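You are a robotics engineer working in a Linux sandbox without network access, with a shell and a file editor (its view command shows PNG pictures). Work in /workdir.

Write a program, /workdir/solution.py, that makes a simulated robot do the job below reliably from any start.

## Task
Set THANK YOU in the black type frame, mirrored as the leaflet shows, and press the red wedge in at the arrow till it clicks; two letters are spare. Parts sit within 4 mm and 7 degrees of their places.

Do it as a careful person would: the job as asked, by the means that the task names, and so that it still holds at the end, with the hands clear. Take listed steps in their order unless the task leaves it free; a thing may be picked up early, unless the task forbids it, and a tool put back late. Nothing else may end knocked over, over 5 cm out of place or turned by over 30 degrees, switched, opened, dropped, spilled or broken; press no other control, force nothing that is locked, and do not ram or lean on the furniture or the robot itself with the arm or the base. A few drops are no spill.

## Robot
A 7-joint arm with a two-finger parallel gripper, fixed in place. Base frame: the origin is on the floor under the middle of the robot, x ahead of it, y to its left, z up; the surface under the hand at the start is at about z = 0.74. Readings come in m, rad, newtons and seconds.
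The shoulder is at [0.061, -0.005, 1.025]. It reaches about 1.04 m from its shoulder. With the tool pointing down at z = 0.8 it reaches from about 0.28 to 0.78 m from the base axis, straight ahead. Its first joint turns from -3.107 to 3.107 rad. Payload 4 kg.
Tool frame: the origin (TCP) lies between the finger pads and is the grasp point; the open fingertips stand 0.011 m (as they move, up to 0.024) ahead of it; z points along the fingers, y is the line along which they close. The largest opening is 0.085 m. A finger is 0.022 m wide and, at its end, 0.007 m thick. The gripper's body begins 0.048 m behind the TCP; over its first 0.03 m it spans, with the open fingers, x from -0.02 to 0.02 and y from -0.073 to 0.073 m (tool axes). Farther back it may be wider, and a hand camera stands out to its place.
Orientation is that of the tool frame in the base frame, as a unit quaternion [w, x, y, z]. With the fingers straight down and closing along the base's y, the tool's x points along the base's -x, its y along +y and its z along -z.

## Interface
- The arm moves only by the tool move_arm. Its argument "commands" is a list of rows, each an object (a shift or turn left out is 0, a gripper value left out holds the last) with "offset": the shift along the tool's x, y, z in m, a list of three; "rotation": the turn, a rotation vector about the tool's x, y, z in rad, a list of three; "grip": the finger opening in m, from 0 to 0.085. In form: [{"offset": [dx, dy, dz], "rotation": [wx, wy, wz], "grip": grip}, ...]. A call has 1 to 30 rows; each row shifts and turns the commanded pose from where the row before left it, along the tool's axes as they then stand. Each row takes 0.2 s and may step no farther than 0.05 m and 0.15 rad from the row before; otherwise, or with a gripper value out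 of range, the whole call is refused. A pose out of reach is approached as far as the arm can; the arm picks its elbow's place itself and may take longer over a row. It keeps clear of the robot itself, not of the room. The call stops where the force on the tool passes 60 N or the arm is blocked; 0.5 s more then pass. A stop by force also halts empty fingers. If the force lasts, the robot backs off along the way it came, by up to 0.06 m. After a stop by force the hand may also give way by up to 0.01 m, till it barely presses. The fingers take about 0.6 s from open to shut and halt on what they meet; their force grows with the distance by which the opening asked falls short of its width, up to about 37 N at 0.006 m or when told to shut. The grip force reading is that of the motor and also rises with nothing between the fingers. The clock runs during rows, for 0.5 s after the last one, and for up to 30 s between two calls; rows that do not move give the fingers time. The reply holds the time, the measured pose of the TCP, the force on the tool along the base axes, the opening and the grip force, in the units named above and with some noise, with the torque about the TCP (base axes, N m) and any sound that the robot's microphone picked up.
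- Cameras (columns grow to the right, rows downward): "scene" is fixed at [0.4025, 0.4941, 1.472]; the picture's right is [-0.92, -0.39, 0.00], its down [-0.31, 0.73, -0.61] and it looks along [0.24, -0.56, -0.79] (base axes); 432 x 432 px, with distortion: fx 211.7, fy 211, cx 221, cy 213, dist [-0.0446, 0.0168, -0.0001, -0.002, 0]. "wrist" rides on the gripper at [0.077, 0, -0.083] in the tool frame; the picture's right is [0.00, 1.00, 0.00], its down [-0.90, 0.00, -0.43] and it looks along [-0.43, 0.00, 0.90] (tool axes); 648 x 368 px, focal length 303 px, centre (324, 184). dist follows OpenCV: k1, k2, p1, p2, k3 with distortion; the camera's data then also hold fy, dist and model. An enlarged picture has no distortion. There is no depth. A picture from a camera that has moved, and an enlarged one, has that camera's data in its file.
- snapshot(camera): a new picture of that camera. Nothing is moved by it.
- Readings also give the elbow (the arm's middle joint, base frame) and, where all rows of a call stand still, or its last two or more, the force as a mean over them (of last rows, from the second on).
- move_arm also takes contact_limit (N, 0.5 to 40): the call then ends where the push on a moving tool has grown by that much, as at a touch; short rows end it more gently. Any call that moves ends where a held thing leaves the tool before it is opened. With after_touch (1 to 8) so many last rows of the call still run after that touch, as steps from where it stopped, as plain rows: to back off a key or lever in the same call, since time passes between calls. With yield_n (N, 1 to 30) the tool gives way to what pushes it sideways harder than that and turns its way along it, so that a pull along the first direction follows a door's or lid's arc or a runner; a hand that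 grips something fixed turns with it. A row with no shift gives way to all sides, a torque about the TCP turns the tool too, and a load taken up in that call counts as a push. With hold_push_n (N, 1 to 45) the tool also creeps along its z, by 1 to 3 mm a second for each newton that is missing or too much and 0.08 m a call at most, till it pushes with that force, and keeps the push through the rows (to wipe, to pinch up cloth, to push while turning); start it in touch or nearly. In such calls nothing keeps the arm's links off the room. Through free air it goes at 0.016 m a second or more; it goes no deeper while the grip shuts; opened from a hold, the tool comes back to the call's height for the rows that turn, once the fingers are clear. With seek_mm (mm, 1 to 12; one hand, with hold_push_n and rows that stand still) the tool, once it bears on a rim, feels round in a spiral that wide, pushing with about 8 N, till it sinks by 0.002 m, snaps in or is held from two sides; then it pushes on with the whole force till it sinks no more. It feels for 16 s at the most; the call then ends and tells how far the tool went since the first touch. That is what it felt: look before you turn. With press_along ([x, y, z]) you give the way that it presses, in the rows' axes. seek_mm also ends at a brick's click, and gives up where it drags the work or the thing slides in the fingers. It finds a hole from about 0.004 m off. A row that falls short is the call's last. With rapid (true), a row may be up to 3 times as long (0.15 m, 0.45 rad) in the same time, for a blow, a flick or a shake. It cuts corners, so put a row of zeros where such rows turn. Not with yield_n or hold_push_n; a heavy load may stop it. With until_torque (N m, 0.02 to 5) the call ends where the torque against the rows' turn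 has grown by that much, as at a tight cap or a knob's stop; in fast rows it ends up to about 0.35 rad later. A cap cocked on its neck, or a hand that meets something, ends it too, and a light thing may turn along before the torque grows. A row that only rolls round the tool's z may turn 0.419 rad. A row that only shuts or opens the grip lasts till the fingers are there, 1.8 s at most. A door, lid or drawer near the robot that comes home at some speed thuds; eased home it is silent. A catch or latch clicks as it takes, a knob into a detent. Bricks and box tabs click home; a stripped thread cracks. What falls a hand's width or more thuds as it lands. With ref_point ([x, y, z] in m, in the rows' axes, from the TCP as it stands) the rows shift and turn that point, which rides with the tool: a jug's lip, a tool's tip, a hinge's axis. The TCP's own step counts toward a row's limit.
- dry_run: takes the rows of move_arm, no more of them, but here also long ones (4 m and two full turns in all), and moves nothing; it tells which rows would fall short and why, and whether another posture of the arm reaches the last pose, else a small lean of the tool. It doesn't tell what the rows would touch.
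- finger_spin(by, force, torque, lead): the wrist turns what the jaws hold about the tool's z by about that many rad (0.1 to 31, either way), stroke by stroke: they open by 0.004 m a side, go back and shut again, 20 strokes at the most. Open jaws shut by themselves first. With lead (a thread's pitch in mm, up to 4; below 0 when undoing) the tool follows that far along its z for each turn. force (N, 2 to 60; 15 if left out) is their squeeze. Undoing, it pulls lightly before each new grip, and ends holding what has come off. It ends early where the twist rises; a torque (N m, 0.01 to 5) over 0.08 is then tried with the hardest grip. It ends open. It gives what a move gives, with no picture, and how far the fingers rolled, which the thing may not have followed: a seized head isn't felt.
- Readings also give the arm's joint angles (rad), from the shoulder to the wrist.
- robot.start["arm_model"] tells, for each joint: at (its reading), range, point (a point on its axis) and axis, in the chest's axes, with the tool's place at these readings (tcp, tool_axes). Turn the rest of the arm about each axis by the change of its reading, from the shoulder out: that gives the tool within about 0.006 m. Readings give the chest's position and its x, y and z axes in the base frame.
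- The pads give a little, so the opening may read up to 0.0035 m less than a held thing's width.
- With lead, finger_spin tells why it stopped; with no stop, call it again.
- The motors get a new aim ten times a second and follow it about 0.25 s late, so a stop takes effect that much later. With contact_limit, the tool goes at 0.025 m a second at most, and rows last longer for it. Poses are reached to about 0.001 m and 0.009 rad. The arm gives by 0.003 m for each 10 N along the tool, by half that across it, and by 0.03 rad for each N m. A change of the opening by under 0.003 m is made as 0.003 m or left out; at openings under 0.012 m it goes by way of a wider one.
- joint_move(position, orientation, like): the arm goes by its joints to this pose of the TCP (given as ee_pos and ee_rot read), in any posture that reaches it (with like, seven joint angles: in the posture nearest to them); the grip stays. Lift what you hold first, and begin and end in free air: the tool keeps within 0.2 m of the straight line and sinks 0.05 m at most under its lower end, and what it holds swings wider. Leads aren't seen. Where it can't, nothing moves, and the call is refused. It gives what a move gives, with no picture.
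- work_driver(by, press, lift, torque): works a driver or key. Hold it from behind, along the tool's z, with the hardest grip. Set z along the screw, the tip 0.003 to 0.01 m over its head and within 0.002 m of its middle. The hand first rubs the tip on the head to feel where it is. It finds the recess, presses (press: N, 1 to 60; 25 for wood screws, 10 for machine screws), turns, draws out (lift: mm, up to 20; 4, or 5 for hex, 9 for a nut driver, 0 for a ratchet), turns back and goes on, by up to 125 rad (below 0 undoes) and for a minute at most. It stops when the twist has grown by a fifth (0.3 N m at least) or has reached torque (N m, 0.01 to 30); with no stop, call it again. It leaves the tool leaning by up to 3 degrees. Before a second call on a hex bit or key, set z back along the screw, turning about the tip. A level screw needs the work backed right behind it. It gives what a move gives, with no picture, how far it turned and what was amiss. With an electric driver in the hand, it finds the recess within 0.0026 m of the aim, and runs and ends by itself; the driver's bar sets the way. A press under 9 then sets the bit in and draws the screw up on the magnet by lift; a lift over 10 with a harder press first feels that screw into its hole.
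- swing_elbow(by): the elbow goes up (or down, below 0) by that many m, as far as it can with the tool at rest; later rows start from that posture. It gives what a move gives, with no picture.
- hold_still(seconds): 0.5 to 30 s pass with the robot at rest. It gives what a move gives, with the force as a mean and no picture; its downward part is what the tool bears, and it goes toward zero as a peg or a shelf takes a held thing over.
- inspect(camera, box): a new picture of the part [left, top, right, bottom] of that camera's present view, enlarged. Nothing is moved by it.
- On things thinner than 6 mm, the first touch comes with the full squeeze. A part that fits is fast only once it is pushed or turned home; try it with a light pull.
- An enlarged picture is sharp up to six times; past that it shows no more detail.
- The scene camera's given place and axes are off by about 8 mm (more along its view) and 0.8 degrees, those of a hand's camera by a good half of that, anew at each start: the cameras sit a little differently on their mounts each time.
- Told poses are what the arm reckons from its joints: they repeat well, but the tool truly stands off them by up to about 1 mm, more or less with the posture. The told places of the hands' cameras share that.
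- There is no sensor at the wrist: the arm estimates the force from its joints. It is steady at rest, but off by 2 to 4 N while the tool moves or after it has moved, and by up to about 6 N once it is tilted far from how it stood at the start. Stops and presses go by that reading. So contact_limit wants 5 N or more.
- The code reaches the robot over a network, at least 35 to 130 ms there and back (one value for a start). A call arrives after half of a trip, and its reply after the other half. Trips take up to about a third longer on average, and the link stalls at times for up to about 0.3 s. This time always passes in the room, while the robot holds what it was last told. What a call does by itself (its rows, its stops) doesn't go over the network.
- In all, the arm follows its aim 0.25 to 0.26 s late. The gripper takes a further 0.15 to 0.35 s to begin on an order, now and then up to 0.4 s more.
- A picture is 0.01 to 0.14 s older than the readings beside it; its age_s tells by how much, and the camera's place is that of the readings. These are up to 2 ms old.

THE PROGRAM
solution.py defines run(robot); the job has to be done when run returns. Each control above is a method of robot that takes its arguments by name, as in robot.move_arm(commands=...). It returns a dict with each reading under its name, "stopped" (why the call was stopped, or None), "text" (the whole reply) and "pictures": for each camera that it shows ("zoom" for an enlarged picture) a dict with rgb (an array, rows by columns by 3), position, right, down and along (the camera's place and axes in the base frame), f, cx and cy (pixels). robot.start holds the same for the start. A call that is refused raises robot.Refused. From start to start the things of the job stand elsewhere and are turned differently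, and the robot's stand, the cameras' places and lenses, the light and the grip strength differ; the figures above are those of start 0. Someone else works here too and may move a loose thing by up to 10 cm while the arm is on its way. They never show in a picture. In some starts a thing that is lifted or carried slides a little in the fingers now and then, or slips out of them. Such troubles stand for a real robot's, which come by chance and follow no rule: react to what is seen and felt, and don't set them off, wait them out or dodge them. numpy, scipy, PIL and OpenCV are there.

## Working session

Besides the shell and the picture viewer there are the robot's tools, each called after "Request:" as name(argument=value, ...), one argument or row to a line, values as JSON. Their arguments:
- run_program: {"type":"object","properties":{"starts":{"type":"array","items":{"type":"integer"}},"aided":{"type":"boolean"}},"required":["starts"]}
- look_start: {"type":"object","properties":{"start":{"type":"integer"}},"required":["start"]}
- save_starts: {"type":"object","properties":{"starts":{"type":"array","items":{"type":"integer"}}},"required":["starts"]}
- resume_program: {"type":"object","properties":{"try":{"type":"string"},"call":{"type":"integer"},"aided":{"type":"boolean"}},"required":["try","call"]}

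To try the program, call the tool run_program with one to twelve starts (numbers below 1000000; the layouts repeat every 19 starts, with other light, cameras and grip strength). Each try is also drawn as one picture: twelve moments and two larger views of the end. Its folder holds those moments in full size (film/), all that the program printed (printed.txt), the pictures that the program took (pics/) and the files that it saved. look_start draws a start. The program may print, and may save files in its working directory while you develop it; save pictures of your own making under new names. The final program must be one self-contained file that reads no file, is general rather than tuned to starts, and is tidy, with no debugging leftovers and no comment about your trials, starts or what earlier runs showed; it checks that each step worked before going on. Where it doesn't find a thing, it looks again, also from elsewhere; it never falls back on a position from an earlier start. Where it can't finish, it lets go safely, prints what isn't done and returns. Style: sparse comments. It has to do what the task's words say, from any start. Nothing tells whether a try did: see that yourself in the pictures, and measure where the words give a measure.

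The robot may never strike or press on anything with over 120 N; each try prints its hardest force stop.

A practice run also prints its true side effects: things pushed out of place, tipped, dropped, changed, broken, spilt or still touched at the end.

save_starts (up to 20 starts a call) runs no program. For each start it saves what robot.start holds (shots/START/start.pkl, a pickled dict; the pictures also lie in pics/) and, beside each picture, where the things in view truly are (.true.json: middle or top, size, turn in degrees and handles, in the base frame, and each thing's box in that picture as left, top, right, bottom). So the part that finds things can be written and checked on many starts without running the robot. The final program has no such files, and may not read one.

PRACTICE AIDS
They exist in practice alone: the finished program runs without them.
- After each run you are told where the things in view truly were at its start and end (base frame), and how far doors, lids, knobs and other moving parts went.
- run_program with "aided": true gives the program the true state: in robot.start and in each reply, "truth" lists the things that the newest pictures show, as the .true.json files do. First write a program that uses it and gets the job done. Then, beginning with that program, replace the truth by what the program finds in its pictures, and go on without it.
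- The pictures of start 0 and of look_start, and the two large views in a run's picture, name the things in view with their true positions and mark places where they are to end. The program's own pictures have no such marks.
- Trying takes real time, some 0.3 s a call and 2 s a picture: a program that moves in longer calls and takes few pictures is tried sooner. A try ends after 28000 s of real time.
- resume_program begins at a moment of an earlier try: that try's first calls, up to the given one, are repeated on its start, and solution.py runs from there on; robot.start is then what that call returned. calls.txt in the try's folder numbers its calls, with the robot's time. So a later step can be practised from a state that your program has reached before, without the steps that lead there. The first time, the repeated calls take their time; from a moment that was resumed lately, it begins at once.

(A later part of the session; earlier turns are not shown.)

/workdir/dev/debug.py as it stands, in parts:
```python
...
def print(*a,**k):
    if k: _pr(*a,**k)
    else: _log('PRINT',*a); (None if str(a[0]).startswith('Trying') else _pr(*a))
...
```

```bash
cd /workdir && sed -n 860,1300p solution.py
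```

```text
            known = self.robot.start["pictures"]["wrist"]
            size = np.array(known["rgb"].shape[1::-1])
            x, y, z = carry(inv(self.arm.at @ self.lens), target)
            half = size / 2 / zoom
            middle = np.clip(np.array([x, y]) / z * known["f"] + (known["cx"], known["cy"]), half, size - half)
            picture = self.robot.inspect(camera="wrist", box=[*(middle - half).tolist(), *(middle + half).tolist()])
            picture = picture["pictures"]["zoom"]
        axes = Rotation.from_matrix(np.array([picture[k] for k in ("right", "down", "along")]).T)
        told = pose(axes.as_matrix(), picture["position"]) @ inv(LENS)
        self.biases.append(np.r_[(self.arm.at - told)[:3, 3], rotvec(self.arm.at @ inv(told))])
        return picture, told, self.arm.gap

    def develop(self, picture, told, gap):
        """A view placed in the same coordinates as the arm's own readings."""
        return View(picture, nudged(told, np.mean(self.biases[:12], axis=0)), self.lens, gap, self.balance)

    def view(self, target=None, zoom=1):
        return self.develop(*self.snap(target, zoom))

    def aimed(self, target, distance, R):
        return pose(R, target - R @ (self.lens[:3, 3] + self.lens[:3, 2] * distance))

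    def face(self, target, distance, direction=-EZ):
        """Takes the camera to where it sees the target as nearly along direction as the arm can."""
        arm, options = self.arm, []
        for yaw, tilt, d in itertools.product(np.arange(-8, 9) * 0.3, np.arange(-3, 8) * 0.15,
                                              (distance, distance + 0.05)):
            T = self.aimed(target, d, hand(heading(target) + yaw, tilt))
            off = np.arccos(np.clip((T @ self.lens)[:3, 2] @ unit(direction), -1, 1))
            turning = abs(hand_angles(T) - hand_angles(arm.aim)).sum()
            options.append((off + 0.05 * turning + 4 * (d - distance), T))
        obstacles = self.things() + [box(self.mat, (-1, 1), (-1, 1), (-0.2, 0.029))]
        for _, T in sorted(options, key=lambda option: option[0]):
            if (arm.strain(T) < 0.75 and clearance(hand_solid(T, 0.085), obstacles) > 0.012
                    and not hidden((T @ self.lens)[:3, 3], target[None], self.leaflet)[0]):
                return self.travel(T, grip=None if self.load else 0.085)
        raise Trouble("no place to look from")

    def find_frame(self):
        places = [(0.58, y) for y in (0, -0.22, 0.22)] + [(0.5, y) for y in (0.35, 0, -0.35)]
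        for x, y in places if self.frame is None else [self.frame[:2, 3]] + places:
            target = np.array([x, y, self.level])
            self.face(target, 0.32)
            view = self.view()
            view.balance = self.balance = white_balance(view.rgb)
            guess = spot_frame(view, plane(pose(p=target + (PLATE + WALL) * EZ), (0.24, 0.36), 2 * MM))
            if guess is not None:
                return guess, view
        raise Trouble("the frame is not to be seen")

    def feel_height(self, point):
        """Touches the surface at a point with the shut fingertips."""
        arm = self.arm
        T = pose(hand(hand_angles(arm.aim)[0]), point + tip_length(0) * EZ)
        self.travel(shifted(T, 0.04 * EZ), grip=0)
        if arm.move(shifted(T, -0.02 * EZ), step=0.005, contact_limit=7):
            raise Trouble("the fingertips meet nothing")
        arm.go(shifted(arm.aim, -2.5 * MM * EZ), pause=1)
        z = arm.at[2, 3] - tip_length(0) + 0.5 * MM       # the fingers give this much
        arm.go(shifted(T, 0.04 * EZ))
        return z

    def calibrate(self):
        guess, _ = self.find_frame()
        guess[2, 3] = self.feel_height(guess[:3, 3])
        bearing, shots = heading(guess[:3, 3]), []
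        for yaw, tilt, distance, aside in ((-1.57, 0, 0.2, 0), (-1.57, 0.7, 0.21, 0), (0, 0.1, 0.25, 0.11),
                                           (0, 0.1, 0.25, -0.11), (1.57, 0.7, 0.21, 0), (1.57, 0, 0.2, 0)):
            self.travel(self.aimed(guess[:3, 3] + aside * EY, distance, hand(bearing + yaw, tilt)), grip=0.085)
            shots.append(self.snap())
        views = [self.develop(*shot) for shot in shots]
        lens, frame, _ = min((calibrate(views, T) for T in round_about(guess, 2)), key=lambda result: result[2])
        for view in views:
            view.camera = view.tool @ lens
            seen, found = fit([view], "frame", frame, give=LEVEL)
            if found < 0.7 or apart(seen, frame)[0] > 4 * MM:
                raise Trouble("the views of the frame disagree")
        self.lens, self.frame = lens, frame
        self.mat = pose(self.mat[:3, :3], frame[:3, 3] - PLATE * EZ)
        self.leaflet = [leaflet_solid(self.mat @ pose(p=(0, MAT[1] + 0.01, -2 * MAT[2])), 0.3)]

    def map_bench(self, views):
        """Measures the mat and the foot of the leaflet behind it."""
        grid = plane(self.mat, (0.6, 0.35))
        green = np.any([(v.tones(grid)[0] < -0.35) & v.covers(grid) for v in views], axis=0)
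        pixels = max(blobs(green, grid, 7, 1000), key=lambda blob: blob[0].sum())[0]
        middle, (w, h), angle = cv2.minAreaRect(grid[pixels][:, :2].astype(np.float32))
        yaw = np.radians(angle) + (np.pi / 2 if h > w else 0)
        self.mat = pose(turn((yaw % np.pi - np.pi) * EZ), (*middle, self.level))
        best_mark = 0.3
        for y, yaw in itertools.product(np.arange(5, 50, 1.5) * MM, np.arange(-4, 5) * 0.008):
            foot = self.mat @ pose(turn(yaw * EZ), (0, MAT[1] + y, -2 * MAT[2]))
            strips = [carry(foot, [[(x, *across) for x in np.arange(-150, 151) * 2 * MM]]) for across in
                      ((-2.5 * MM, 0), 3 * MM * np.array([np.sin(LEAN), np.cos(LEAN)]))]
            before, margin = (paper_share(views, strip[0]) for strip in strips)
            marks = np.convolve(margin - before, np.ones(int(LEAFLET / MM)), "same") * MM / LEAFLET
            if marks.max() > best_mark:
                best_mark = marks.max()
                self.leaflet = [leaflet_solid(foot @ pose(p=(marks.argmax() - 150) * 2 * MM * EX), LEAFLET + 0.008)]

    def survey(self, attempt):
        direction = [-EZ, EX / 2 - EZ, EY / 2 - EZ, -EY / 2 - EZ][attempt % 4]
        views, shift = [], 0.05 * (attempt % 2)
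        for x, y in ((-0.3, 0.08), (0, 0.08), (0.3, 0.08), (0.3, -0.15), (0, -0.15), (-0.3, -0.15)):
            self.face(carry(self.mat, (x * (1 + 4 * shift), y - shift, 0)), 0.3, direction)
            views.append(self.view())
        if attempt == 0:
            self.map_bench(views)
        self.suspects, self.dismissed = [], []
        for view in views:
            self.observe(view)

    def rested(self, views, part, blockers):
        """The same part, set flat on what is under it if the pictures agree with that."""
        R = levelled(part.T, top_side(part.T))
        z = self.ground(part.centre) + rise(part.kind, R)
        grounds = {self.ground(point) for point in corners(Box(part.T, half_size(part.kind) + 2 * MM))}
        if part.kind == "bar" and len(grounds) == 1 and clearance(part.solid, blockers) > 4 * MM:
            flat = best(judge(views, "bar", pose(R, view.lift(part.centre, z)), blockers, give=FLAT) for view in views)
            return flat if flat.score > 0.65 * part.score else part
        if abs(z - part.centre[2]) > (0.012 if len(views) == 1 else 0.004):
            return part
        flat = judge(views, part.kind, pose(R, views[-1].lift(part.centre, z)), blockers, reaches=(2, 1.2, 1),
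                     give=FLAT)
        tilt = apart(pose(R), pose(part.T[:3, :3]))[1]
        agrees = flat.score > 0.8 * part.score if len(views) == 1 else tilt < 0.04
        return flat if agrees else part

    def observe(self, view):
        """Brings the list of loose parts up to date with one picture."""
        for part in [part for part in self.parts if part.slot is None]:
            others = self.things(part)
            in_sight = view.sees(corners(part.solid[0]), others)[CORNERS @ part.T[2, :3] > 0].all()
            if in_sight and not still_there(view, part, others):
                self.parts.remove(part)
        self.suspects = [s for s in self.suspects if not view.sees(s[1][None], self.things())[0]]
        grid = plane(self.mat, (0.53, 0.32))
        red, blue, bright = view.tones(grid)

        def unexplained():
            known = [Box(T, half + 2.5 * MM) for part in self.parts for T, half in part.solid]
            return view.covers(grid, known + self.leaflet + self.arrow())

        for pixels, middle, yaw, length in list(blobs((red > 0.13) & unexplained(), grid, 3, 50)):
            ground, blockers = self.ground(view.lift(middle, self.level + 0.015)), self.things()
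            if np.median(red[pixels]) > 0.55 and pixels.sum() > 450:
                part = read_shape([view], "wedge", middle, [yaw], ground, blockers)
            elif length > 0.11:
                part = read_shape([view], "bar", middle, [yaw], ground, blockers)
            elif length < 0.045:
                part = read_glyph(view, middle, ground, blockers)
            else:
                continue
            whole = view.sees(corners(part.solid[0])).mean() > 0.7
            taken = any(np.linalg.norm(other.centre - part.centre) < 0.012 for other in self.parts)
            if part.score > GOOD and whole and not taken:
                self.parts.append(self.rested([view], part, blockers))
        free = unexplained() & view.covers(grid, [Box(T, half + 3 * MM) for T, half in frame_solid(self.frame)[1:]])
        border = (abs(carry(inv(self.mat), grid)[..., :2]) - MAT[:2]).max(-1)
        table = free & (border > 0.008)
        warmth, odd = red - 1.55 * blue, np.zeros_like(table)
        for _ in range(2):
            contrast = (warmth - local_mean(warmth, table & ~odd) + 0.3 * (local_mean(bright, table & ~odd) - bright))
            odd = table & (contrast > 0.09)
        odd |= free & (border < -0.003) & (red > -0.3) & ((blue < -0.15) | (red > 0.13))
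        for pixels, middle, _, length in blobs(odd, grid, 11, 200):
            point = view.lift(middle, self.ground(middle) + 0.012)
            if length < 0.16:
                self.suspect(point, np.median(contrast[pixels]) if table[pixels].mean() > 0.5 else 1)

    def suspect(self, point, mark):
        """Notes a place that is worth a closer look."""
        if all(np.linalg.norm(point - other) > 0.03 for other in [s[1] for s in self.suspects] + self.dismissed):
            self.suspects = sorted(self.suspects + [(mark, point)], key=lambda suspect: suspect[0])

    def check_ink(self, views):
        """Where letters that are set do not show, a block may have fallen on top of them."""
        points = []
        for view, part in itertools.product(views, [part for part in self.set_parts() if part.kind in GLYPHS]):
            grid = plane(part.T @ pose(p=(BLOCK[2] + RELIEF) * EZ), (0.011, 0.014), MM / 2)
            bare = (FACES[part.kind] > 0.9) & (ink(view, grid) < 0.05) & view.covers(grid, self.things(part))
            bare = cv2.erode(bare.astype(np.uint8), np.ones((5, 5))) > 0
            points += [view.lift(point, self.frame[2, 3] + 0.033) for point in grid[bare]]
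        if len(points) > 20:
            self.suspect((np.min(points, axis=0) + np.max(points, axis=0)) / 2, 1)

    def arrow(self):
        return [box(self.frame, (-0.013, 0.013), (-0.071, -0.051), (WALL - MM, WALL))]

    def nearest(self, point, within):
        near = [part for part in self.parts if part.slot is None and np.linalg.norm(part.centre - point) < within]
        return min(near, key=lambda part: np.linalg.norm(part.centre - point), default=None)

    def has_room(self, part):
        return clearance(part.solid[:1], self.things(part) + self.furniture()) > -5 * MM

    def look_round(self, point):
        self.face(point, 0.3)
        self.observe(self.view())

    def examine(self, point, expected=None):
        """A close look at what lies at a point. Gives the part there, if any, and the views of it."""
        zoom = 2.2 if expected and expected.kind in GLYPHS else 1.5
        self.face(point, 0.21)
        views = [self.view(point, zoom)]
        self.parts = [part for part in self.parts if part is not expected]
        self.observe(views[0])
        seen = self.nearest(point, 0.025)
        if seen and seen.kind in GLYPHS and seen.score > 0.6:
            return seen, views
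        tries = [part for part in (seen, expected) if part]
        self.parts += [expected] if expected else []
        along = unit(tries[0].T[:3, 0] * (1, 1, 0) + 1e-3 * EX) if tries else EX
        for side in (1, -1):
            self.face(point, 0.2, side * along + np.cross(EZ, along) / 4 - 1.3 * EZ)
            views.append(self.view(point, zoom))
        self.parts = [part for part in self.parts if part not in tries]
        blockers, ground = self.things(), self.ground(point)
        tries = [polish(views, p, blockers) for p in tries]
        searches = [(point, ground, ("block", "bar", "wedge"))]
        if self.over_frame(point) and point[2] > ground + 0.028:
            searches[:0] = [(point + 0.01 * way, ground + 0.021, ("block",)) for way in (0, EX, -EX, EY, -EY)]
        for search in searches:
            if not any(p.score > 0.55 and self.has_room(p) for p in tries):
                tries += readings(views, *search, blockers)
        part = max(tries, key=lambda p: p.score * self.has_room(p))
        if part.kind not in GLYPHS:
            part = right_way_up(views, part, blockers)
        if part.kind == "block" and part.score > GOOD and self.has_room(part):
            part = self.inked_side(views, part, blockers)
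        if part.score < GOOD or not self.has_room(part):
            self.dismissed.append(point)
            return None, views
        part = self.rested(views, part, blockers)
        self.parts.append(part)
        return part, views

    def inked_side(self, views, part, blockers):
        """Turns a blank block's pose so that its z points to the side with the letter."""
        choices = []
        for T in (part.T, part.T @ pose(turn(np.pi * EX))):
            face = T @ pose(p=(BLOCK[2] + RELIEF / 2) * EZ)
            seen_from = list(views)
            if abs(T[2, 2]) < 0.6:
                self.face(face[:3, 3], 0.2, -T[:3, 2] - 0.8 * EZ)
                seen_from.append(self.view(face[:3, 3], 2.2))
            square, view = max(((unit(v.eye - face[:3, 3]) @ T[:3, 2], v) for v in seen_from), key=lambda s: s[0])
            choices.append((ink(view, plane(face, (0.008, 0.011))).mean() if square > 0.25 else 0.15, T))
        part = Part("block", max(choices, key=lambda choice: choice[0])[1], part.score)
        if part.T[2, 2] < 0.6:
            return part
        letter = best(judge(views, kind, part.T @ pose(turn(angle * EZ)), blockers, reaches=(2, 1.2, 1))
                      for kind in GLYPHS for angle in np.arange(4) * np.pi / 2)
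        return letter if letter.score > 0.5 or part.T[2, 2] > 0.97 else part

    def find(self, kind):
        """A loose part of this kind, or a block whose letter does not show, seen from close by."""
        surveys = 0
        for _ in range(40):
            known = self.loose(kind) or (self.loose("block") if kind in GLYPHS else [])
            if known:
                expected = min(known[::-1], key=lambda part: (not self.over_frame(part.centre),
                                                             self.arm.strain(pose(hand(0), part.centre))))
                part, views = self.examine(expected.centre, expected)
                if part is not None and (part.kind == kind or part.kind == "block" and kind in GLYPHS):
                    return part, views
                if not self.loose(kind):
                    self.look_round(expected.centre)
            elif self.suspects:
                self.examine(self.suspects.pop()[1])
            elif surveys < 4:
                surveys += 1
                self.survey(surveys)
            else:
                break
        raise GivingUp(f"{kind} is not to be found")

    def fit_frame(self, views, start, **options):
        held = solid(self.load[0], views[-1].tool @ self.load[1]) if self.load else []
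        blockers = [Box(T, half + MM) for part in self.parts for T, half in part.solid] + held
        return fit(views, "frame", start, blockers, **options)

    def anchor(self, view):
        """Takes the arm's error out of a view's place by the frame that it shows."""
        seen, found = self.fit_frame([view], self.frame, give=LEVEL)
        if found > 0.6:
            view.camera = self.frame @ inv(seen) @ view.camera

    def track_frame(self, views):
        """Follows the frame, which is loose on the mat; tells how far it has moved."""
        frame, found = self.fit_frame(views, self.frame, give=FLAT)
        if found < 0.8:
            grid = plane(pose(p=self.frame[:3, 3] + WALL * EZ), (0.16, 0.16), 2 * MM)
            starts = [spot_frame(view, grid) for view in views] + round_about(self.frame, 1)
            moved = max((self.fit_frame(views, T, give=FLAT) for T in starts if T is not None), key=lambda f: f[1])
            if moved[1] > found + 0.08:
                frame, found = moved
        if found < 0.5 and self.fit_frame(views[-1:], frame, give=LEVEL)[1] < 0.5:
            guess, view = self.find_frame()
            frame, found = fit([view], "frame", guess, reaches=(6, 4, 3, 2, 1.2), give=FLAT)
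        change, distance = frame @ inv(self.frame), apart(frame, self.frame)[0]
        for part in self.parts:
            if part.slot is not None:
                part.T = change @ part.T
        self.frame = frame
        return distance


# ---------------------------------------------------------------- taking, turning over and putting down

PAD = 11 * MM       # half the width of a finger
DEPTH = {"bar": 6.5 * MM, "wedge": 8 * MM}
Grasp = namedtuple("Grasp", "cost T width opening up top")
Shove = namedtuple("Shove", "cost start end shift by_top")


def turns_needed(kind, top):
    """Quarter turns that a part with this side up still needs; a bar is too long to roll directly."""
    if kind == "bar":
        return int(abs(top) @ (1, 2, 0))
    return int(1 - top[2])


def grip_spots(kind):
    return (0, 0.02, -0.02, 0.04, -0.04) if kind == "bar" else (0,)


class Handler(Bench):
    def __init__(self, robot):
        super().__init__(robot)
        self.setbacks = 0       # steps that have failed in a row
        self.dice = np.random.default_rng(0)

    @property
    def stuck(self):
        return self.setbacks % 4 == 3

    def ranked(self, options):
        """The best first; the more often a step has failed, the more the order is shuffled."""
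        return sorted(options, key=lambda option: option.cost + 0.3 * max(0, self.setbacks - 1) * self.dice.random())

    def grasps(self, part, purpose, along=0.0):
        """Free and reachable grasps, the best first: to 'set' in the frame, 'turn' over or 'move'."""
        R, half, found = part.T[:3, :3], half_size(part.kind), []
        (middle, extent), obstacles = envelope(part.kind), self.things(part) + self.furniture()
        tilts = {"set": [0], "turn": [-0.65, -0.785, 0.785, 0.92], "move": np.arange(-6, 7) * 0.15}[purpose]
        for axis, sign, tilt in itertools.product(range(3), (1, -1), tilts):
            if half[axis] > 0.035 or abs(R[2, axis]) > 0.72:
                continue
            top = top_side(R * (np.arange(3) != axis))
            y, up = sign * R[:, axis], R @ top
            x = np.cross(up, y)
            axes, height = np.c_[x, y, -up] @ turn(tilt * EY), half @ abs(top)
            tip, new_top = top * max(2.5 * MM + PAD * abs(np.sin(tilt)) - height, -3 * MM), top
            if purpose == "set":
                if axis != 1 or turns_needed(part.kind, top):
                    continue
                tip = top * (height - DEPTH.get(part.kind, 6.5 * MM))
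            elif purpose == "turn":
                new_top = (-np.sign(tilt) * x @ R).round()
                if turns_needed(part.kind, new_top) >= turns_needed(part.kind, top):
                    continue
                tip = tip + new_top * max(2.5 * MM + PAD * np.cos(tilt) - half @ abs(new_top), -3 * MM)
            width, tip = 2 * extent[axis], tip + middle * (axis == 2)
            for raised, spare in itertools.product(np.arange(0, 16, 1.5) * MM, (11 * MM, 5 * MM)):
                T = pose(axes, carry(part.T, tip + along * EX) + raised * up - tip_length(width) * axes[:, 2])
                hover = self.above(T, hand_solid(T, width) + part.solid, up)
                hover = self.above(hover, hand_solid(hover, width), up, part)
                strain = max(self.arm.strain(T), self.arm.strain(hover))
                if strain > 1 or tip @ top + raised - PAD * abs(np.sin(tilt)) > height - 2.4 * MM:
                    break
                fingers = finger_solid(T, width)[:4] + finger_solid(T, width + spare)[:4]
                if clearance(fingers, obstacles) < 1.2 * MM:
                    continue
                swept = [b for t in (0, 0.25, 0.6, 1) for b in hand_solid(T + t * (hover - T), width + spare)]
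                room = clearance(fingers + swept, obstacles)
                if room > 1.2 * MM and clearance(swept, self.leaflet) > 5 * MM:
                    cost = (strain ** 2 + 0.5 * abs(tilt) * (purpose == "move") + raised / 0.01 + 0.3 * (spare < 0.01)
                            + 0.04 * abs(hand_angles(T) - hand_angles(self.arm.aim)).sum() - 60 * min(room, 0.005))
                    found.append(Grasp(cost, shifted(T, -up * MM * (raised > 0)), width, width + spare, up, new_top))
                    break
        return self.ranked(found)

    def next_grasps(self, part):
        return self.grasps(part, "turn" if turns_needed(part.kind, top_side(part.T)) else "set")

    def free_place(self, kind, held, top, gap, near, but=None):
        """Where on the mat to put a held part down, with that side up and ready for its next step."""
        obstacles = self.things(but) + [Box(pose(p=s[1]), np.full(3, 0.02)) for s in self.suspects if s[0] == 1]
        base = levelled(np.eye(3), top) if top[2] > -1 else turn(np.pi * EX)
        options = []
        for x, y, yaw in itertools.product(np.arange(-11, 12) * 0.03, np.arange(-5, 4) * 0.025,
                                           np.arange(12) * np.pi / 6):
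            T = self.mat @ pose(turn(yaw * EZ) @ base, (x, y, rise(kind, base)))
            reach, lean = abs(np.linalg.norm(T[:2, 3]) - 0.56), abs((T @ inv(held))[:2, 2] @ unit(T[:2, 3]))
            options.append((3 * reach + np.linalg.norm(T[:3, 3] - near) + 0.15 * lean, T))
        options.sort(key=lambda option: option[0])
        for room, ease in ((0.025, 0.5), (0.012, 0.9)):
            for _, T in options:
                boxes, tool = solid(kind, T), T @ inv(held)
                if ((abs(carry(inv(self.mat), corners(boxes[0]))[:, :2]) < MAT[:2] - 0.012).all()
                        and self.arm.strain(tool) < ease and clearance(boxes, obstacles) > room
                        and clearance(hand_solid(tool, gap), obstacles) > room / 3
                        and clearance(hand_solid(tool, gap)[2:], self.furniture()) > 3 * MM):
                    after, kept = Part(kind, T), self.parts
                    self.parts = [part for part in kept if part is not but]
                    ready = any(self.arm.strain(g.T) < ease and g.opening - g.width > 0.01
                                for g in self.next_grasps(after))
                    self.parts = kept
                    if ready:
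                        return T
        return None

    def holding(self, width):
        return abs(self.arm.gap - width) < 3.6 * MM and self.arm.reply["grasp_force"] > 6

    def take(self, part, views, grasp):
        arm = self.arm
        hover = self.above(grasp.T, hand_solid(grasp.T, grasp.width), grasp.up, part)
        self.travel(hover, grip=grasp.opening)
        view, blockers = self.view(part.centre, 1.4 if part.kind == "bar" else 2.5), self.things(part)
        both = views + [view]
        now = self.rested(both, judge(both, part.kind, part.T, blockers, reaches=(3, 2, 1.2, 1)), blockers)
        if not still_there(view, now, blockers, reaches=(1,)) or apart(now.T, part.T)[0] > 0.006:
            raise Trouble(f"{part.kind} is no longer where it was")
        T = now.T @ inv(part.T) @ grasp.T
        part.T = now.T
        arm.settle(shifted(T, grasp.up * 0.016))
        arm.go(T, step=0.005, contact_limit=8)
        if apart(arm.at, T)[0] > 2 * MM:
            raise Trouble(f"the fingers do not get down round {part.kind}")
        arm.grip(max(0, grasp.width - 0.01))
        if not self.holding(grasp.width):
            raise Trouble(f"the fingers missed {part.kind}")
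        held = inv(arm.at) @ part.T
        rolled = part.kind == "bar" and (arm.gap - BAR[1:].sum()) * (grasp.width - BAR[1:].sum()) < 0
        held = held @ pose(turn(rolled * np.pi / 2 * EX))
        k = abs(held[1, :3]).argmax()
        R = Rotation.align_vectors([EY * np.sign(held[1, k])], [held[:3, k]])[0].as_matrix() @ held[:3, :3]
        self.load = part.kind, pose(R, held[:3, 3] * (1, 0, 1) - EY * (R[1] @ envelope(part.kind)[0]))
        self.parts.remove(part)
```

```bash
cd /workdir && sed -n 1300,1730p solution.py
```

```text
        self.parts.remove(part)
        arm.go(self.clear(arm.aim), step=0.015)
        if rolled:
            raise Trouble("the bar lay on another side than it seemed to")

    def check_load(self):
        """Measures how the part sits in the fingers."""
        kind, held = self.load
        if not self.holding(2 * envelope(kind)[1] @ abs(held[1, :3])):
            raise Trouble(f"{kind} has slipped out")
        view = self.view(carry(self.arm.at, held[:3, 3]), {"bar": 1, "wedge": 2}.get(kind, 3.2))
        options = dict(give=PINCHED, axes=view.tool[:3, :3])
        T, found = fit([view], kind, view.tool @ held, reaches=(2, 1.2, 1), **options)
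        if found < 0.7:
            starts = [view.tool @ nudged(held, np.array([x * MM, 0, z * MM, 0, pitch, 0]))
                      for x, z, pitch in itertools.product((-4, 0, 4), (0, 4), (-0.3, 0, 0.3))]
            slid = max((fit([view], kind, start, **options) for start in starts), key=lambda f: f[1])
            if slid[1] > found + 0.08:
                T, found = slid
        if found < 0.35:
            raise Trouble(f"{kind} is not to be seen in the fingers")
        seen, sight = inv(view.tool) @ T, unit(held[:3, 3] - self.lens[:3, 3])
        off, angle = apart(seen, held)
        if np.linalg.norm(np.cross(sight, (seen - held)[:3, 3])) > 1.2 * MM or off > 3 * MM or angle > 0.035:
            self.load = kind, seen

    def let_go(self, spare):
        """Opens, rises clear and gives the part, noted where it was left."""
        arm, (kind, held) = self.arm, self.load
        part = Part(kind, arm.at @ held)
        arm.grip(arm.gap + spare)
        self.load = None
        self.parts.append(part)
        arm.go(self.above(arm.aim, self.moving_solid(arm.aim), over=part), step=0.015, pause=1)
        return part

    def put_down(self, place):
        arm = self.arm
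        self.travel(self.clear(place @ inv(self.load[1])))
        self.check_load()
        T = place @ inv(self.load[1])
        arm.settle(shifted(T, 0.03 * EZ))
        arm.move(shifted(T, -0.3 * MM * EZ), step=0.005, contact_limit=7)
        if arm.at[2, 3] > T[2, 3] + 4 * MM or not self.holding(arm.gap):
            raise Trouble(f"{self.load[0]} does not get down to the mat")
        return self.let_go(0.01)

    def relocate(self, part, views):
        """One step towards a part that stands upright and in the open; tells whether there was a way."""
        for along, purpose in itertools.product(grip_spots(part.kind), ("turn", "move")):
            for grasp in self.grasps(part, purpose, along)[:4]:
                place = self.free_place(part.kind, inv(grasp.T) @ part.T, grasp.top, grasp.width + 0.01,
                                        part.centre, part)
                if place is not None:
                    self.take(part, views, grasp)
                    self.put_down(place)
                    return True
        return False

    def shoves(self, part):
        """Ways to slide a part with the shut fingertips, from behind or by its top; the best first."""
        obstacles, points, found = self.things(part), corners(part.solid[0]), []
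        ways = [s * unit(axis * (1, 1, 0)) for axis in part.T[:3, :3].T if abs(axis[2]) < 0.75 for s in (1, -1)]
        for way, distance in itertools.product(ways, (0.003, 0.006, 0.012, 0.025, 0.05)):
            track = [solid(part.kind, shifted(part.T, way * distance * t + 2 * MM * EZ))[0] for t in (0.3, 0.6, 1)]
            if clearance(track, obstacles) < -1.5 * MM or self.ground(track[-1].T[:3, 3]) < self.ground(part.centre):
                continue
            ahead, options = (points - part.centre) @ way, []
            gain = distance + min(clearance(track[-1:], obstacles), 0.02)
            touches = [(ahead.min() - 0.017, points[ahead < 0, 2].max(), dip) for dip in (9, 6, 2.3)]
            if abs(part.T[2, :3]).max() > 0.99:
                flat = Part(part.kind, pose(levelled(part.T, top_side(part.T)), part.centre))
                touches += [(along * MM, flat.top, 0) for along in (0, 5, -5)]
            for (along, top, dip), aside, quarter in itertools.product(touches, (0, 7, -7), range(4)):
                tip = part.centre * (1, 1, 0) + way * along + np.cross(EZ, way) * aside * MM + (top - dip * MM) * EZ
                start = pose(hand(heading(way) + quarter * np.pi / 2), tip + tip_length(0) * EZ)
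                end = shifted(start, way * (distance + (0.008 if dip else 0.001)))
                swept = [b for t in (0, 0.3, 0.6, 1) for b in hand_solid(start + t * (end - start), 0)]
                strain = max(self.arm.strain(start), self.arm.strain(end))
                if strain < 1 and clearance(swept, obstacles + self.furniture()) > 1.5 * MM:
                    cost = strain + abs(aside) / 10 - dip / 6 - 40 * gain
                    options.append(Shove(cost, start, end, way * distance, dip == 0))
            found += self.ranked(options)[:1]
        return self.ranked(found)

    def frees(self, part, shove):
        """Whether the part could be taken after this shove."""
        kept, part.T = part.T, shifted(part.T, shove.shift)
        free = any(self.grasps(part, "move", along) for along in grip_spots(part.kind))
        part.T = kept
        return free

    def slide(self, part, shove):
        self.travel(self.above(shove.start, hand_solid(shove.start, 0), over=part), grip=0)
        press, limit = (2.5 * MM * EZ, 20) if shove.by_top else (0, 8)
        self.arm.go(shifted(shove.start, -press), shifted(shove.end, -press), step=0.004, contact_limit=limit)
        part.T = shifted(part.T, shove.shift)
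        eased = shifted(shove.end, (EZ if shove.by_top else -unit(shove.shift)) * 5 * MM)
        self.arm.go(eased, self.above(eased, hand_solid(eased, 0), over=part), step=0.015)

    def clear_away(self, part):
        part, views = self.examine(part.centre, part)
        return part is None or self.relocate(part, views)

    def prepare(self, part, views):
        """Turns or moves a part that cannot be set as it lies; if it is hemmed in, makes room first."""
        if not self.stuck and self.relocate(part, views):
            return
        gaps = {other: clearance(other.solid, part.solid) for other in self.parts
                if other is not part and other.kind not in SPARE}
        near = [other for other in sorted(gaps, key=gaps.get) if gaps[other] < 0.02]
        if any(self.clear_away(other) for other in near if other.slot is None):
            return
        shoves = self.shoves(part)
        freeing = next((shove for shove in shoves if self.frees(part, shove)), None)
        if freeing is None and any(other.slot for other in near):
            newest = min(self.set_parts(), key=lambda other: (other.slot.y, -other.slot.x))
            if newest.kind in GLYPHS and self.clear_away(newest):
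                return
        if not shoves:
            raise Trouble(f"{part.kind} cannot be taken where it lies")
        self.slide(part, freeing or shoves[0])

    def recover(self):
        """After a mishap: leaves the hand empty and clear of everything."""
        arm = self.arm
        arm.move(pause=2)
        squeezing = arm.reply["grasp_force"] > 6
        if self.load and squeezing and arm.gap > 0.008:
            kind, held = self.load
            with contextlib.suppress(Trouble):
                arm.go(self.clear(arm.aim), step=0.01)
                place = self.free_place(kind, held, top_side(arm.at @ held), arm.gap + 0.01, arm.at[:3, 3])
                if place is not None:
                    self.travel(self.clear(place @ inv(held)))
            height = min(corners(b)[:, 2].min() for b in self.moving_solid(arm.aim)) - self.ground(arm.at[:3, 3])
            arm.move(shifted(arm.aim, -(height + 3 * MM) * EZ), step=0.005, contact_limit=7)
            self.let_go(0.01)
        elif squeezing and not self.load:
            arm.grip(arm.gap + 0.006)
        self.load = None
        arm.move(self.clear(arm.aim), step=0.01)


# ---------------------------------------------------------------- the job

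RELEASE = 4.5 * MM      # how far the fingers open in the frame
Slot = namedtuple("Slot", "kind x y")


def slots():
    """The parts' places in the frame, in the leaflet's order."""
    y, out = INNER[1], []
    for row in ROWS:
        out += [Slot(kind, (i - 2) * 2 * BLOCK[0], y - BLOCK[1]) for i, kind in enumerate(row)]
        y -= 2 * BLOCK[1]
        out.append(Slot("bar", 0, y - BAR[1]))
        y -= 2 * BAR[1]
    return out + [Slot("wedge", 0, (y - INNER[1]) / 2)]


SLOTS = slots()


class Setter(Handler):
    def in_frame(self, part):
        return inv(self.frame) @ part.T

    def misfit(self, part, slot):
        """How far a part is from its place: the shift in the frame's axes, and the angle."""
        T = self.in_frame(part)
        turns = [np.eye(3)] + [turn(np.pi * EZ)] * (slot.kind in SAME_UPSIDE_DOWN)
        turns += [R @ turn(np.pi * EX) for R in turns if slot.kind == "bar"]
        return (T[:3, 3] - (slot.x, slot.y, half_size(slot.kind)[2]),
                min(np.linalg.norm(rotvec(T[:3, :3] @ R)) for R in turns))

    def tool_for(self, x, y, z, pitch=0.0):
        """The tool pose that holds the load at x, y in the frame, z over its floor."""
        kind, held = self.load
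        turns = [np.eye(3)] + [turn(np.pi * EZ)] * (kind in SAME_UPSIDE_DOWN)
        if kind == "bar" and held[2, 2] > 0:
            turns = [R @ turn(np.pi * EX) for R in turns]
        poses = [self.frame @ pose(turn(pitch * EY) @ R, (x, y, z + half_size(kind)[2])) @ inv(held) for R in turns]
        return min(poses, key=lambda T: abs(hand_angles(T)[0] - hand_angles(self.arm.aim)[0]))

    def hover(self, x, y):
        """Brings the load over the frame, and measures both again."""
        for _ in range(3):
            self.travel(self.tool_for(x, y, 0.035))
            self.check_load()
            if self.track_frame([self.view()]) < 3 * MM:
                break
        tool = self.tool_for(x, y, 0)
        tips = min(corners(b)[:, 2].min() for b in finger_solid(tool, self.arm.gap)[:2]) - self.frame[2, 3]
        if tool[2, 2] > -np.cos(0.25) or tips > 2 * half_size(self.load[0])[2] - 2.5 * MM:
            raise Trouble(f"{self.load[0]} has slid too far in the fingers")

    def lowest(self, x, y):
        """How low the load can go at this place with room for the fingers to open."""
        obstacles = frame_solid(self.frame) + [b for p in self.set_parts() if p.slot.y > y + 5 * MM for b in p.solid]
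        for z in np.arange(0, 10.5, 0.5) * MM:
            if clearance(finger_solid(self.tool_for(x, y, z), self.arm.gap), obstacles) > 0.8 * MM:
                return z
        raise Trouble(f"no room for the fingers beside {self.load[0]}")

    def lower(self, *goals):
        self.arm.go(*goals, step=0.003, contact_limit=8, pause=1)
        if self.arm.at[2, 3] - goals[-1][2, 3] > 4 * MM:
            raise Trouble(f"{self.load[0]} does not go down")

    def insert_block(self, slot):
        """Lowers a block beside its place, then slides it against its neighbour and the row's back."""
        row = [part for part in self.set_parts() if part.slot.y == slot.y]
        x, y = (2 * len(row) + 1) * BLOCK[0] - INNER[0], slot.y
        ends = [carry(inv(self.frame), corners(part.solid[0]))[:, 0].max() + BLOCK[0] for part in row]
        entry = max([x] + ends) + 4 * MM
        self.hover(entry, y - 3 * MM)
        z = self.lowest(x, y)
        over_wall = entry + BLOCK[0] > INNER[0] - 4 * MM
        slide = WALL + 2.5 * MM if over_wall else z + 1.5 * MM
        self.arm.settle(self.tool_for(entry, y - 3 * MM, 0.027))
        self.lower(self.tool_for(entry, y - 3 * MM, slide))
        self.arm.go(self.tool_for(x - 1.3 * MM, y - 3 * MM, slide), step=0.003)
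        if over_wall:
            self.lower(self.tool_for(x - 0.5 * MM, y - 3 * MM, z + 1.5 * MM))
        self.lower(self.tool_for(x - 0.5 * MM, y + 0.7 * MM, z + 1.5 * MM), self.tool_for(x, y, z))
        self.let_go(RELEASE)

    def insert_bar(self, slot):
        """Dips one end in and slides it against the side, so that the other end clears."""
        y, pitch = max(slot.y - 0.02, BAR[1] + 3.5 * MM - INNER[1]), -0.07
        self.hover(4 * MM, y)
        z = self.lowest(0, y)
        self.arm.settle(self.tool_for(4 * MM, y, 0.03, pitch))
        self.lower(self.tool_for(4 * MM, y, WALL - MM, pitch))
        self.arm.go(self.tool_for(-3 * MM, y, WALL - MM, pitch), step=0.002)
        self.lower(self.tool_for(-3 * MM, y, max(z, 5 * MM), pitch / 2), self.tool_for(-MM, y, z))
        self.let_go(RELEASE)

    def insert_wedge(self, slot):
        self.arm.clicked = False
        self.hover(slot.x, slot.y)
        view, ways = self.view(), (self.load[1], self.load[1] @ pose(turn(np.pi * EX)))
        marks = [fit([view], "wedge", view.tool @ held, give=PINCHED, axes=view.tool[:3, :3])[1] for held in ways]
        if marks[1] > marks[0] + 0.05:
            self.load = "wedge", ways[1]
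            raise Trouble("the wedge is upside down")
        self.arm.settle(self.tool_for(slot.x, slot.y, 0.02))
        self.arm.move(self.tool_for(slot.x, slot.y, self.lowest(slot.x, slot.y)), step=0.003, contact_limit=8)
        self.let_go(RELEASE)

    def fingertips(self, x, y, z):
        """The tool pose with the shut fingertips at this point of the frame, their flats facing along y."""
        poses = [self.frame @ pose(hand(yaw), (x, y, z + tip_length(0))) for yaw in (0, np.pi)]
        return min(poses, key=lambda T: abs(hand_angles(T)[0] - hand_angles(self.arm.aim)[0]))

    def close_up(self, part):
        """Pushes a bar or a block against what is behind it."""
        arm, (kind, x, y), z = self.arm, part.slot, WALL + 1.3 * MM
        finger = 7 * MM if kind == "bar" else 13 * MM
        start = carry(inv(self.frame), corners(part.solid[0]))[:, 1].min() - finger - 3 * MM
        end = y - half_size(kind)[1] - finger
        self.travel(self.fingertips(x, start, 0.04), grip=0)
        arm.settle(self.fingertips(x, start, 0.028))
        arm.go(self.fingertips(x, start, z), step=0.004, contact_limit=8)
        arm.go(self.fingertips(x, end + 2.5 * MM, z), step=0.002, pause=1)
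        arm.go(self.fingertips(x, end - 2 * MM, z), self.fingertips(x, end - 2 * MM, 0.04), step=0.01)

    def press_wedge(self, part):
        """Presses on the wedge, harder if need be, until it clicks."""
        arm, (x, y, _) = self.arm, self.in_frame(part)[:3, 3]
        self.travel(self.fingertips(x, y, 0.045), grip=0)
        arm.settle(self.fingertips(x, y, 0.033))
        for depth in (0.013, 0.02):
            arm.move(self.fingertips(x, y, 2 * WEDGE[2] - depth), step=0.002, pause=2)
            if arm.clicked or arm.reply["stopped"]:
                break
        arm.go(self.fingertips(x, y, 0.045), step=0.01)

    def remeasure(self, views, part):
        """A part in the frame, sought where it was and at its place, flat on the floor or not."""
        others, R = self.things(part), levelled(part.T, top_side(part.T))
        kind, reaches = apparent(views, part), (3, 2, 1.2, 1)

        def merit(fitted):
            return fitted.score + min(0, clearance(fitted.solid[:1], others) + 1.5 * MM) / 0.015

        flat = pose(R, (*part.centre[:2], self.frame[2, 3] + rise(kind, R)))
        starts = [(shifted(flat, self.frame[:3, 1] * d * MM), reaches) for d in (0, -2, 2)]
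        if part.slot:
            home = pose(R, carry(self.frame, (part.slot.x, part.slot.y, rise(kind, R))))
            starts += [(home, reaches), (home, (1, 1))]
        give = LEVEL if kind in GLYPHS else FLAT
        flat = max((judge(views, kind, T, others, reaches=r, give=give) for T, r in starts), key=merit)
        give = UNROLLED if kind == "bar" else FREE
        free = best(judge(views, kind, T, others, reaches=reaches, give=give, axes=T[:3, :3]) for T in (part.T, flat.T))
        now = free if free.score > flat.score + 0.1 and (flat.score < 0.4 or not part.slot) else flat
        part.T, part.score = now.T, now.score

    def measure(self, views):
        for part in self.parts[::-1]:
            if self.over_frame(part.centre):
                self.remeasure(views, part)
        self.parts = [part for part in self.parts if part.score > 0.3 or not self.over_frame(part.centre)]
        for part in self.parts:
            part.slot = None
        for slot in SLOTS:
            slack = {"bar": (3, 24, 3), "wedge": (4, 3, 9)}.get(slot.kind, (11, 6, 3))
            fitting = [part for part in self.parts if self.seated(part, slot, np.array(slack) * MM, 0.2)]
            if not fitting:
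                break
            fitting[0].slot = slot

    def seated(self, part, slot, slack=3.2 * MM, skew=0.1):
        shift, angle = self.misfit(part, slot)
        return part.kind == slot.kind and part.score > 0.3 and (abs(shift) < slack).all() and angle < skew

    def review(self):
        """Works out how many places, from the first on, hold their parts well enough to go on."""
        target, views = carry(self.frame, (0, 0, 0.015)), []
        for side in (-1, 1):
            self.face(target, 0.19, self.frame[:3, :3] @ (side * 0.4, 0.35, -1))
            views.append(self.view(target, 1.2))
        self.track_frame(views)
        for view in views:
            self.anchor(view)
        self.measure(views)
        known = list(self.parts)
        self.observe(views[0])
        if known != self.parts:
            self.measure(views)
        self.check_ink(views)

    def fill(self, slot):
        """One go at a place; it may end with a part only turned over or brought nearer."""
        part, views = self.find(slot.kind)
        grasps = self.grasps(part, "set") if part.kind == slot.kind and not self.stuck else []
        if not grasps:
            return self.prepare(part, views)
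        self.take(part, views, grasps[0])
        {"bar": self.insert_bar, "wedge": self.insert_wedge}.get(slot.kind, self.insert_block)(slot)

    def clear_out(self, stray):
        part, views = self.examine(stray.centre, stray)
        if part is not None:
            self.prepare(part, views)

    def step(self):
        """Does the next thing that the forme needs, and looks at what came of it."""
        placed = sorted(self.set_parts(), key=lambda part: SLOTS.index(part.slot))
        last = placed[-1] if placed else None
        strays = [part for part in self.parts if not part.slot and self.over_frame(part.centre)]
        unknown = [point for _, point in self.suspects if self.over_frame(point)]
        jutting = [p for p in placed if p.slot.y == last.slot.y and self.misfit(p, p.slot)[0][1] < -2 * MM]
        if last and last.kind == "wedge":
            if not self.arm.clicked:
                self.press_wedge(last)
        elif unknown:
            self.suspects = [suspect for suspect in self.suspects if suspect[1] is not unknown[0]]
            self.dismissed.append(unknown[0])
            self.examine(unknown[0])
        elif len(strays) > 1 or strays and strays[0].kind != SLOTS[len(placed)].kind:
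            self.clear_out(max(strays, key=lambda part: part.centre[2] + 0.1 * self.in_frame(part)[0, 3]))
        elif last and last.kind == "bar" and not self.seated(last, last.slot, (3 * MM, 1.3 * MM, 3 * MM), 0.025):
            self.close_up(last)
        elif jutting and not strays and self.setbacks % 4 == 1:
            self.close_up(jutting[0])
        else:
            self.fill(SLOTS[len(placed)])
        self.review()

    def done(self):
        placed = self.set_parts()
        return len(placed) == len(SLOTS) and self.arm.clicked and all(self.seated(p, p.slot) for p in placed)

    def get_bearings(self):
        for attempt in range(3):
            try:
                self.calibrate()
                return self.survey(0)
            except Trouble as trouble:
                if attempt == 2:
                    raise GivingUp(str(trouble))
                self.recover()

    def set_all(self):
        self.get_bearings()
        goes, upset = [0] * (len(SLOTS) + 1), None
        while not self.done():
            count = len(self.set_parts())
            goes[count] += 1
            if goes[count] > (4 if count == len(SLOTS) else 36):
                raise GivingUp("no more headway")
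            try:
                if upset is not None:
                    self.recover()
                    self.review()
                    self.dismissed = []
                    self.look_round(upset)
                    upset = None
                else:
                    self.step()
                    self.setbacks = 0
            except (Trouble, self.robot.Refused) as trouble:
                self.setbacks += 1
                print(f"Trying again: {trouble}")
                upset = np.r_[self.arm.at[:2, 3], self.level] if upset is None else upset

    def report(self):
        placed = {part.slot for part in self.set_parts() if self.seated(part, part.slot)}
        missing = [slot.kind for slot in SLOTS if slot not in placed]
        if missing:
            print("Not set:", ", ".join(missing))
        if not self.arm.clicked:
            print("The wedge has not clicked in.")


def run(robot):
    setter = Setter(robot)
    try:
        setter.set_all()
        print("THANK YOU is set and the wedge has clicked in.")
    except (GivingUp, robot.Refused) as reason:
        print(f"Stopping: {reason}")
        with contextlib.suppress(Trouble, robot.Refused):
            setter.recover()
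        setter.report()
```

```bash
cd /workdir && python3 - <<'E'
import ast,re
s=open('solution.py').read(); t=ast.parse(s)
names=set()
for n in ast.walk(t):
    if isinstance(n,(ast.FunctionDef,ast.ClassDef)): names.add(n.name)
    if isinstance(n,ast.Name) and isinstance(n.ctx,ast.Store): names.add(n.id)
    if isinstance(n,ast.alias): names.add(n.asname or n.name)
    if isinstance(n,ast.arg): names.add(n.arg)
    if isinstance(n,ast.Attribute) and isinstance(n.ctx,ast.Store): names.add(n.attr)
for n in sorted(names):
    if len(re.findall(r'\b'+n+r'\b',s))<2: print('once',n)
# locals stored but never loaded
for f in ast.walk(t):
    if isinstance(f,ast.FunctionDef):
        st={n.id for n in ast.walk(f) if isinstance(n,ast.Name) and isinstance(n.ctx,ast.Store)}|{a.arg for a in f.args.args}
        ld={n.id for n in ast.walk(f) if isinstance(n,ast.Name) and isinstance(n.ctx,ast.Load)}
        u=st-ld-{'_','self'}
        if u: print(f.name,u)
E
grep -n -i -E "truth|open\(|pickle|debug|stress" solution.py; md5sum solution.py; cp solution.py final_candidate_1.py; ls runs | tail -3
```

```text
once run
030036fc86e799226d832efb353ab9c6  solution.py
041_start72
041_start74
041_start78
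```

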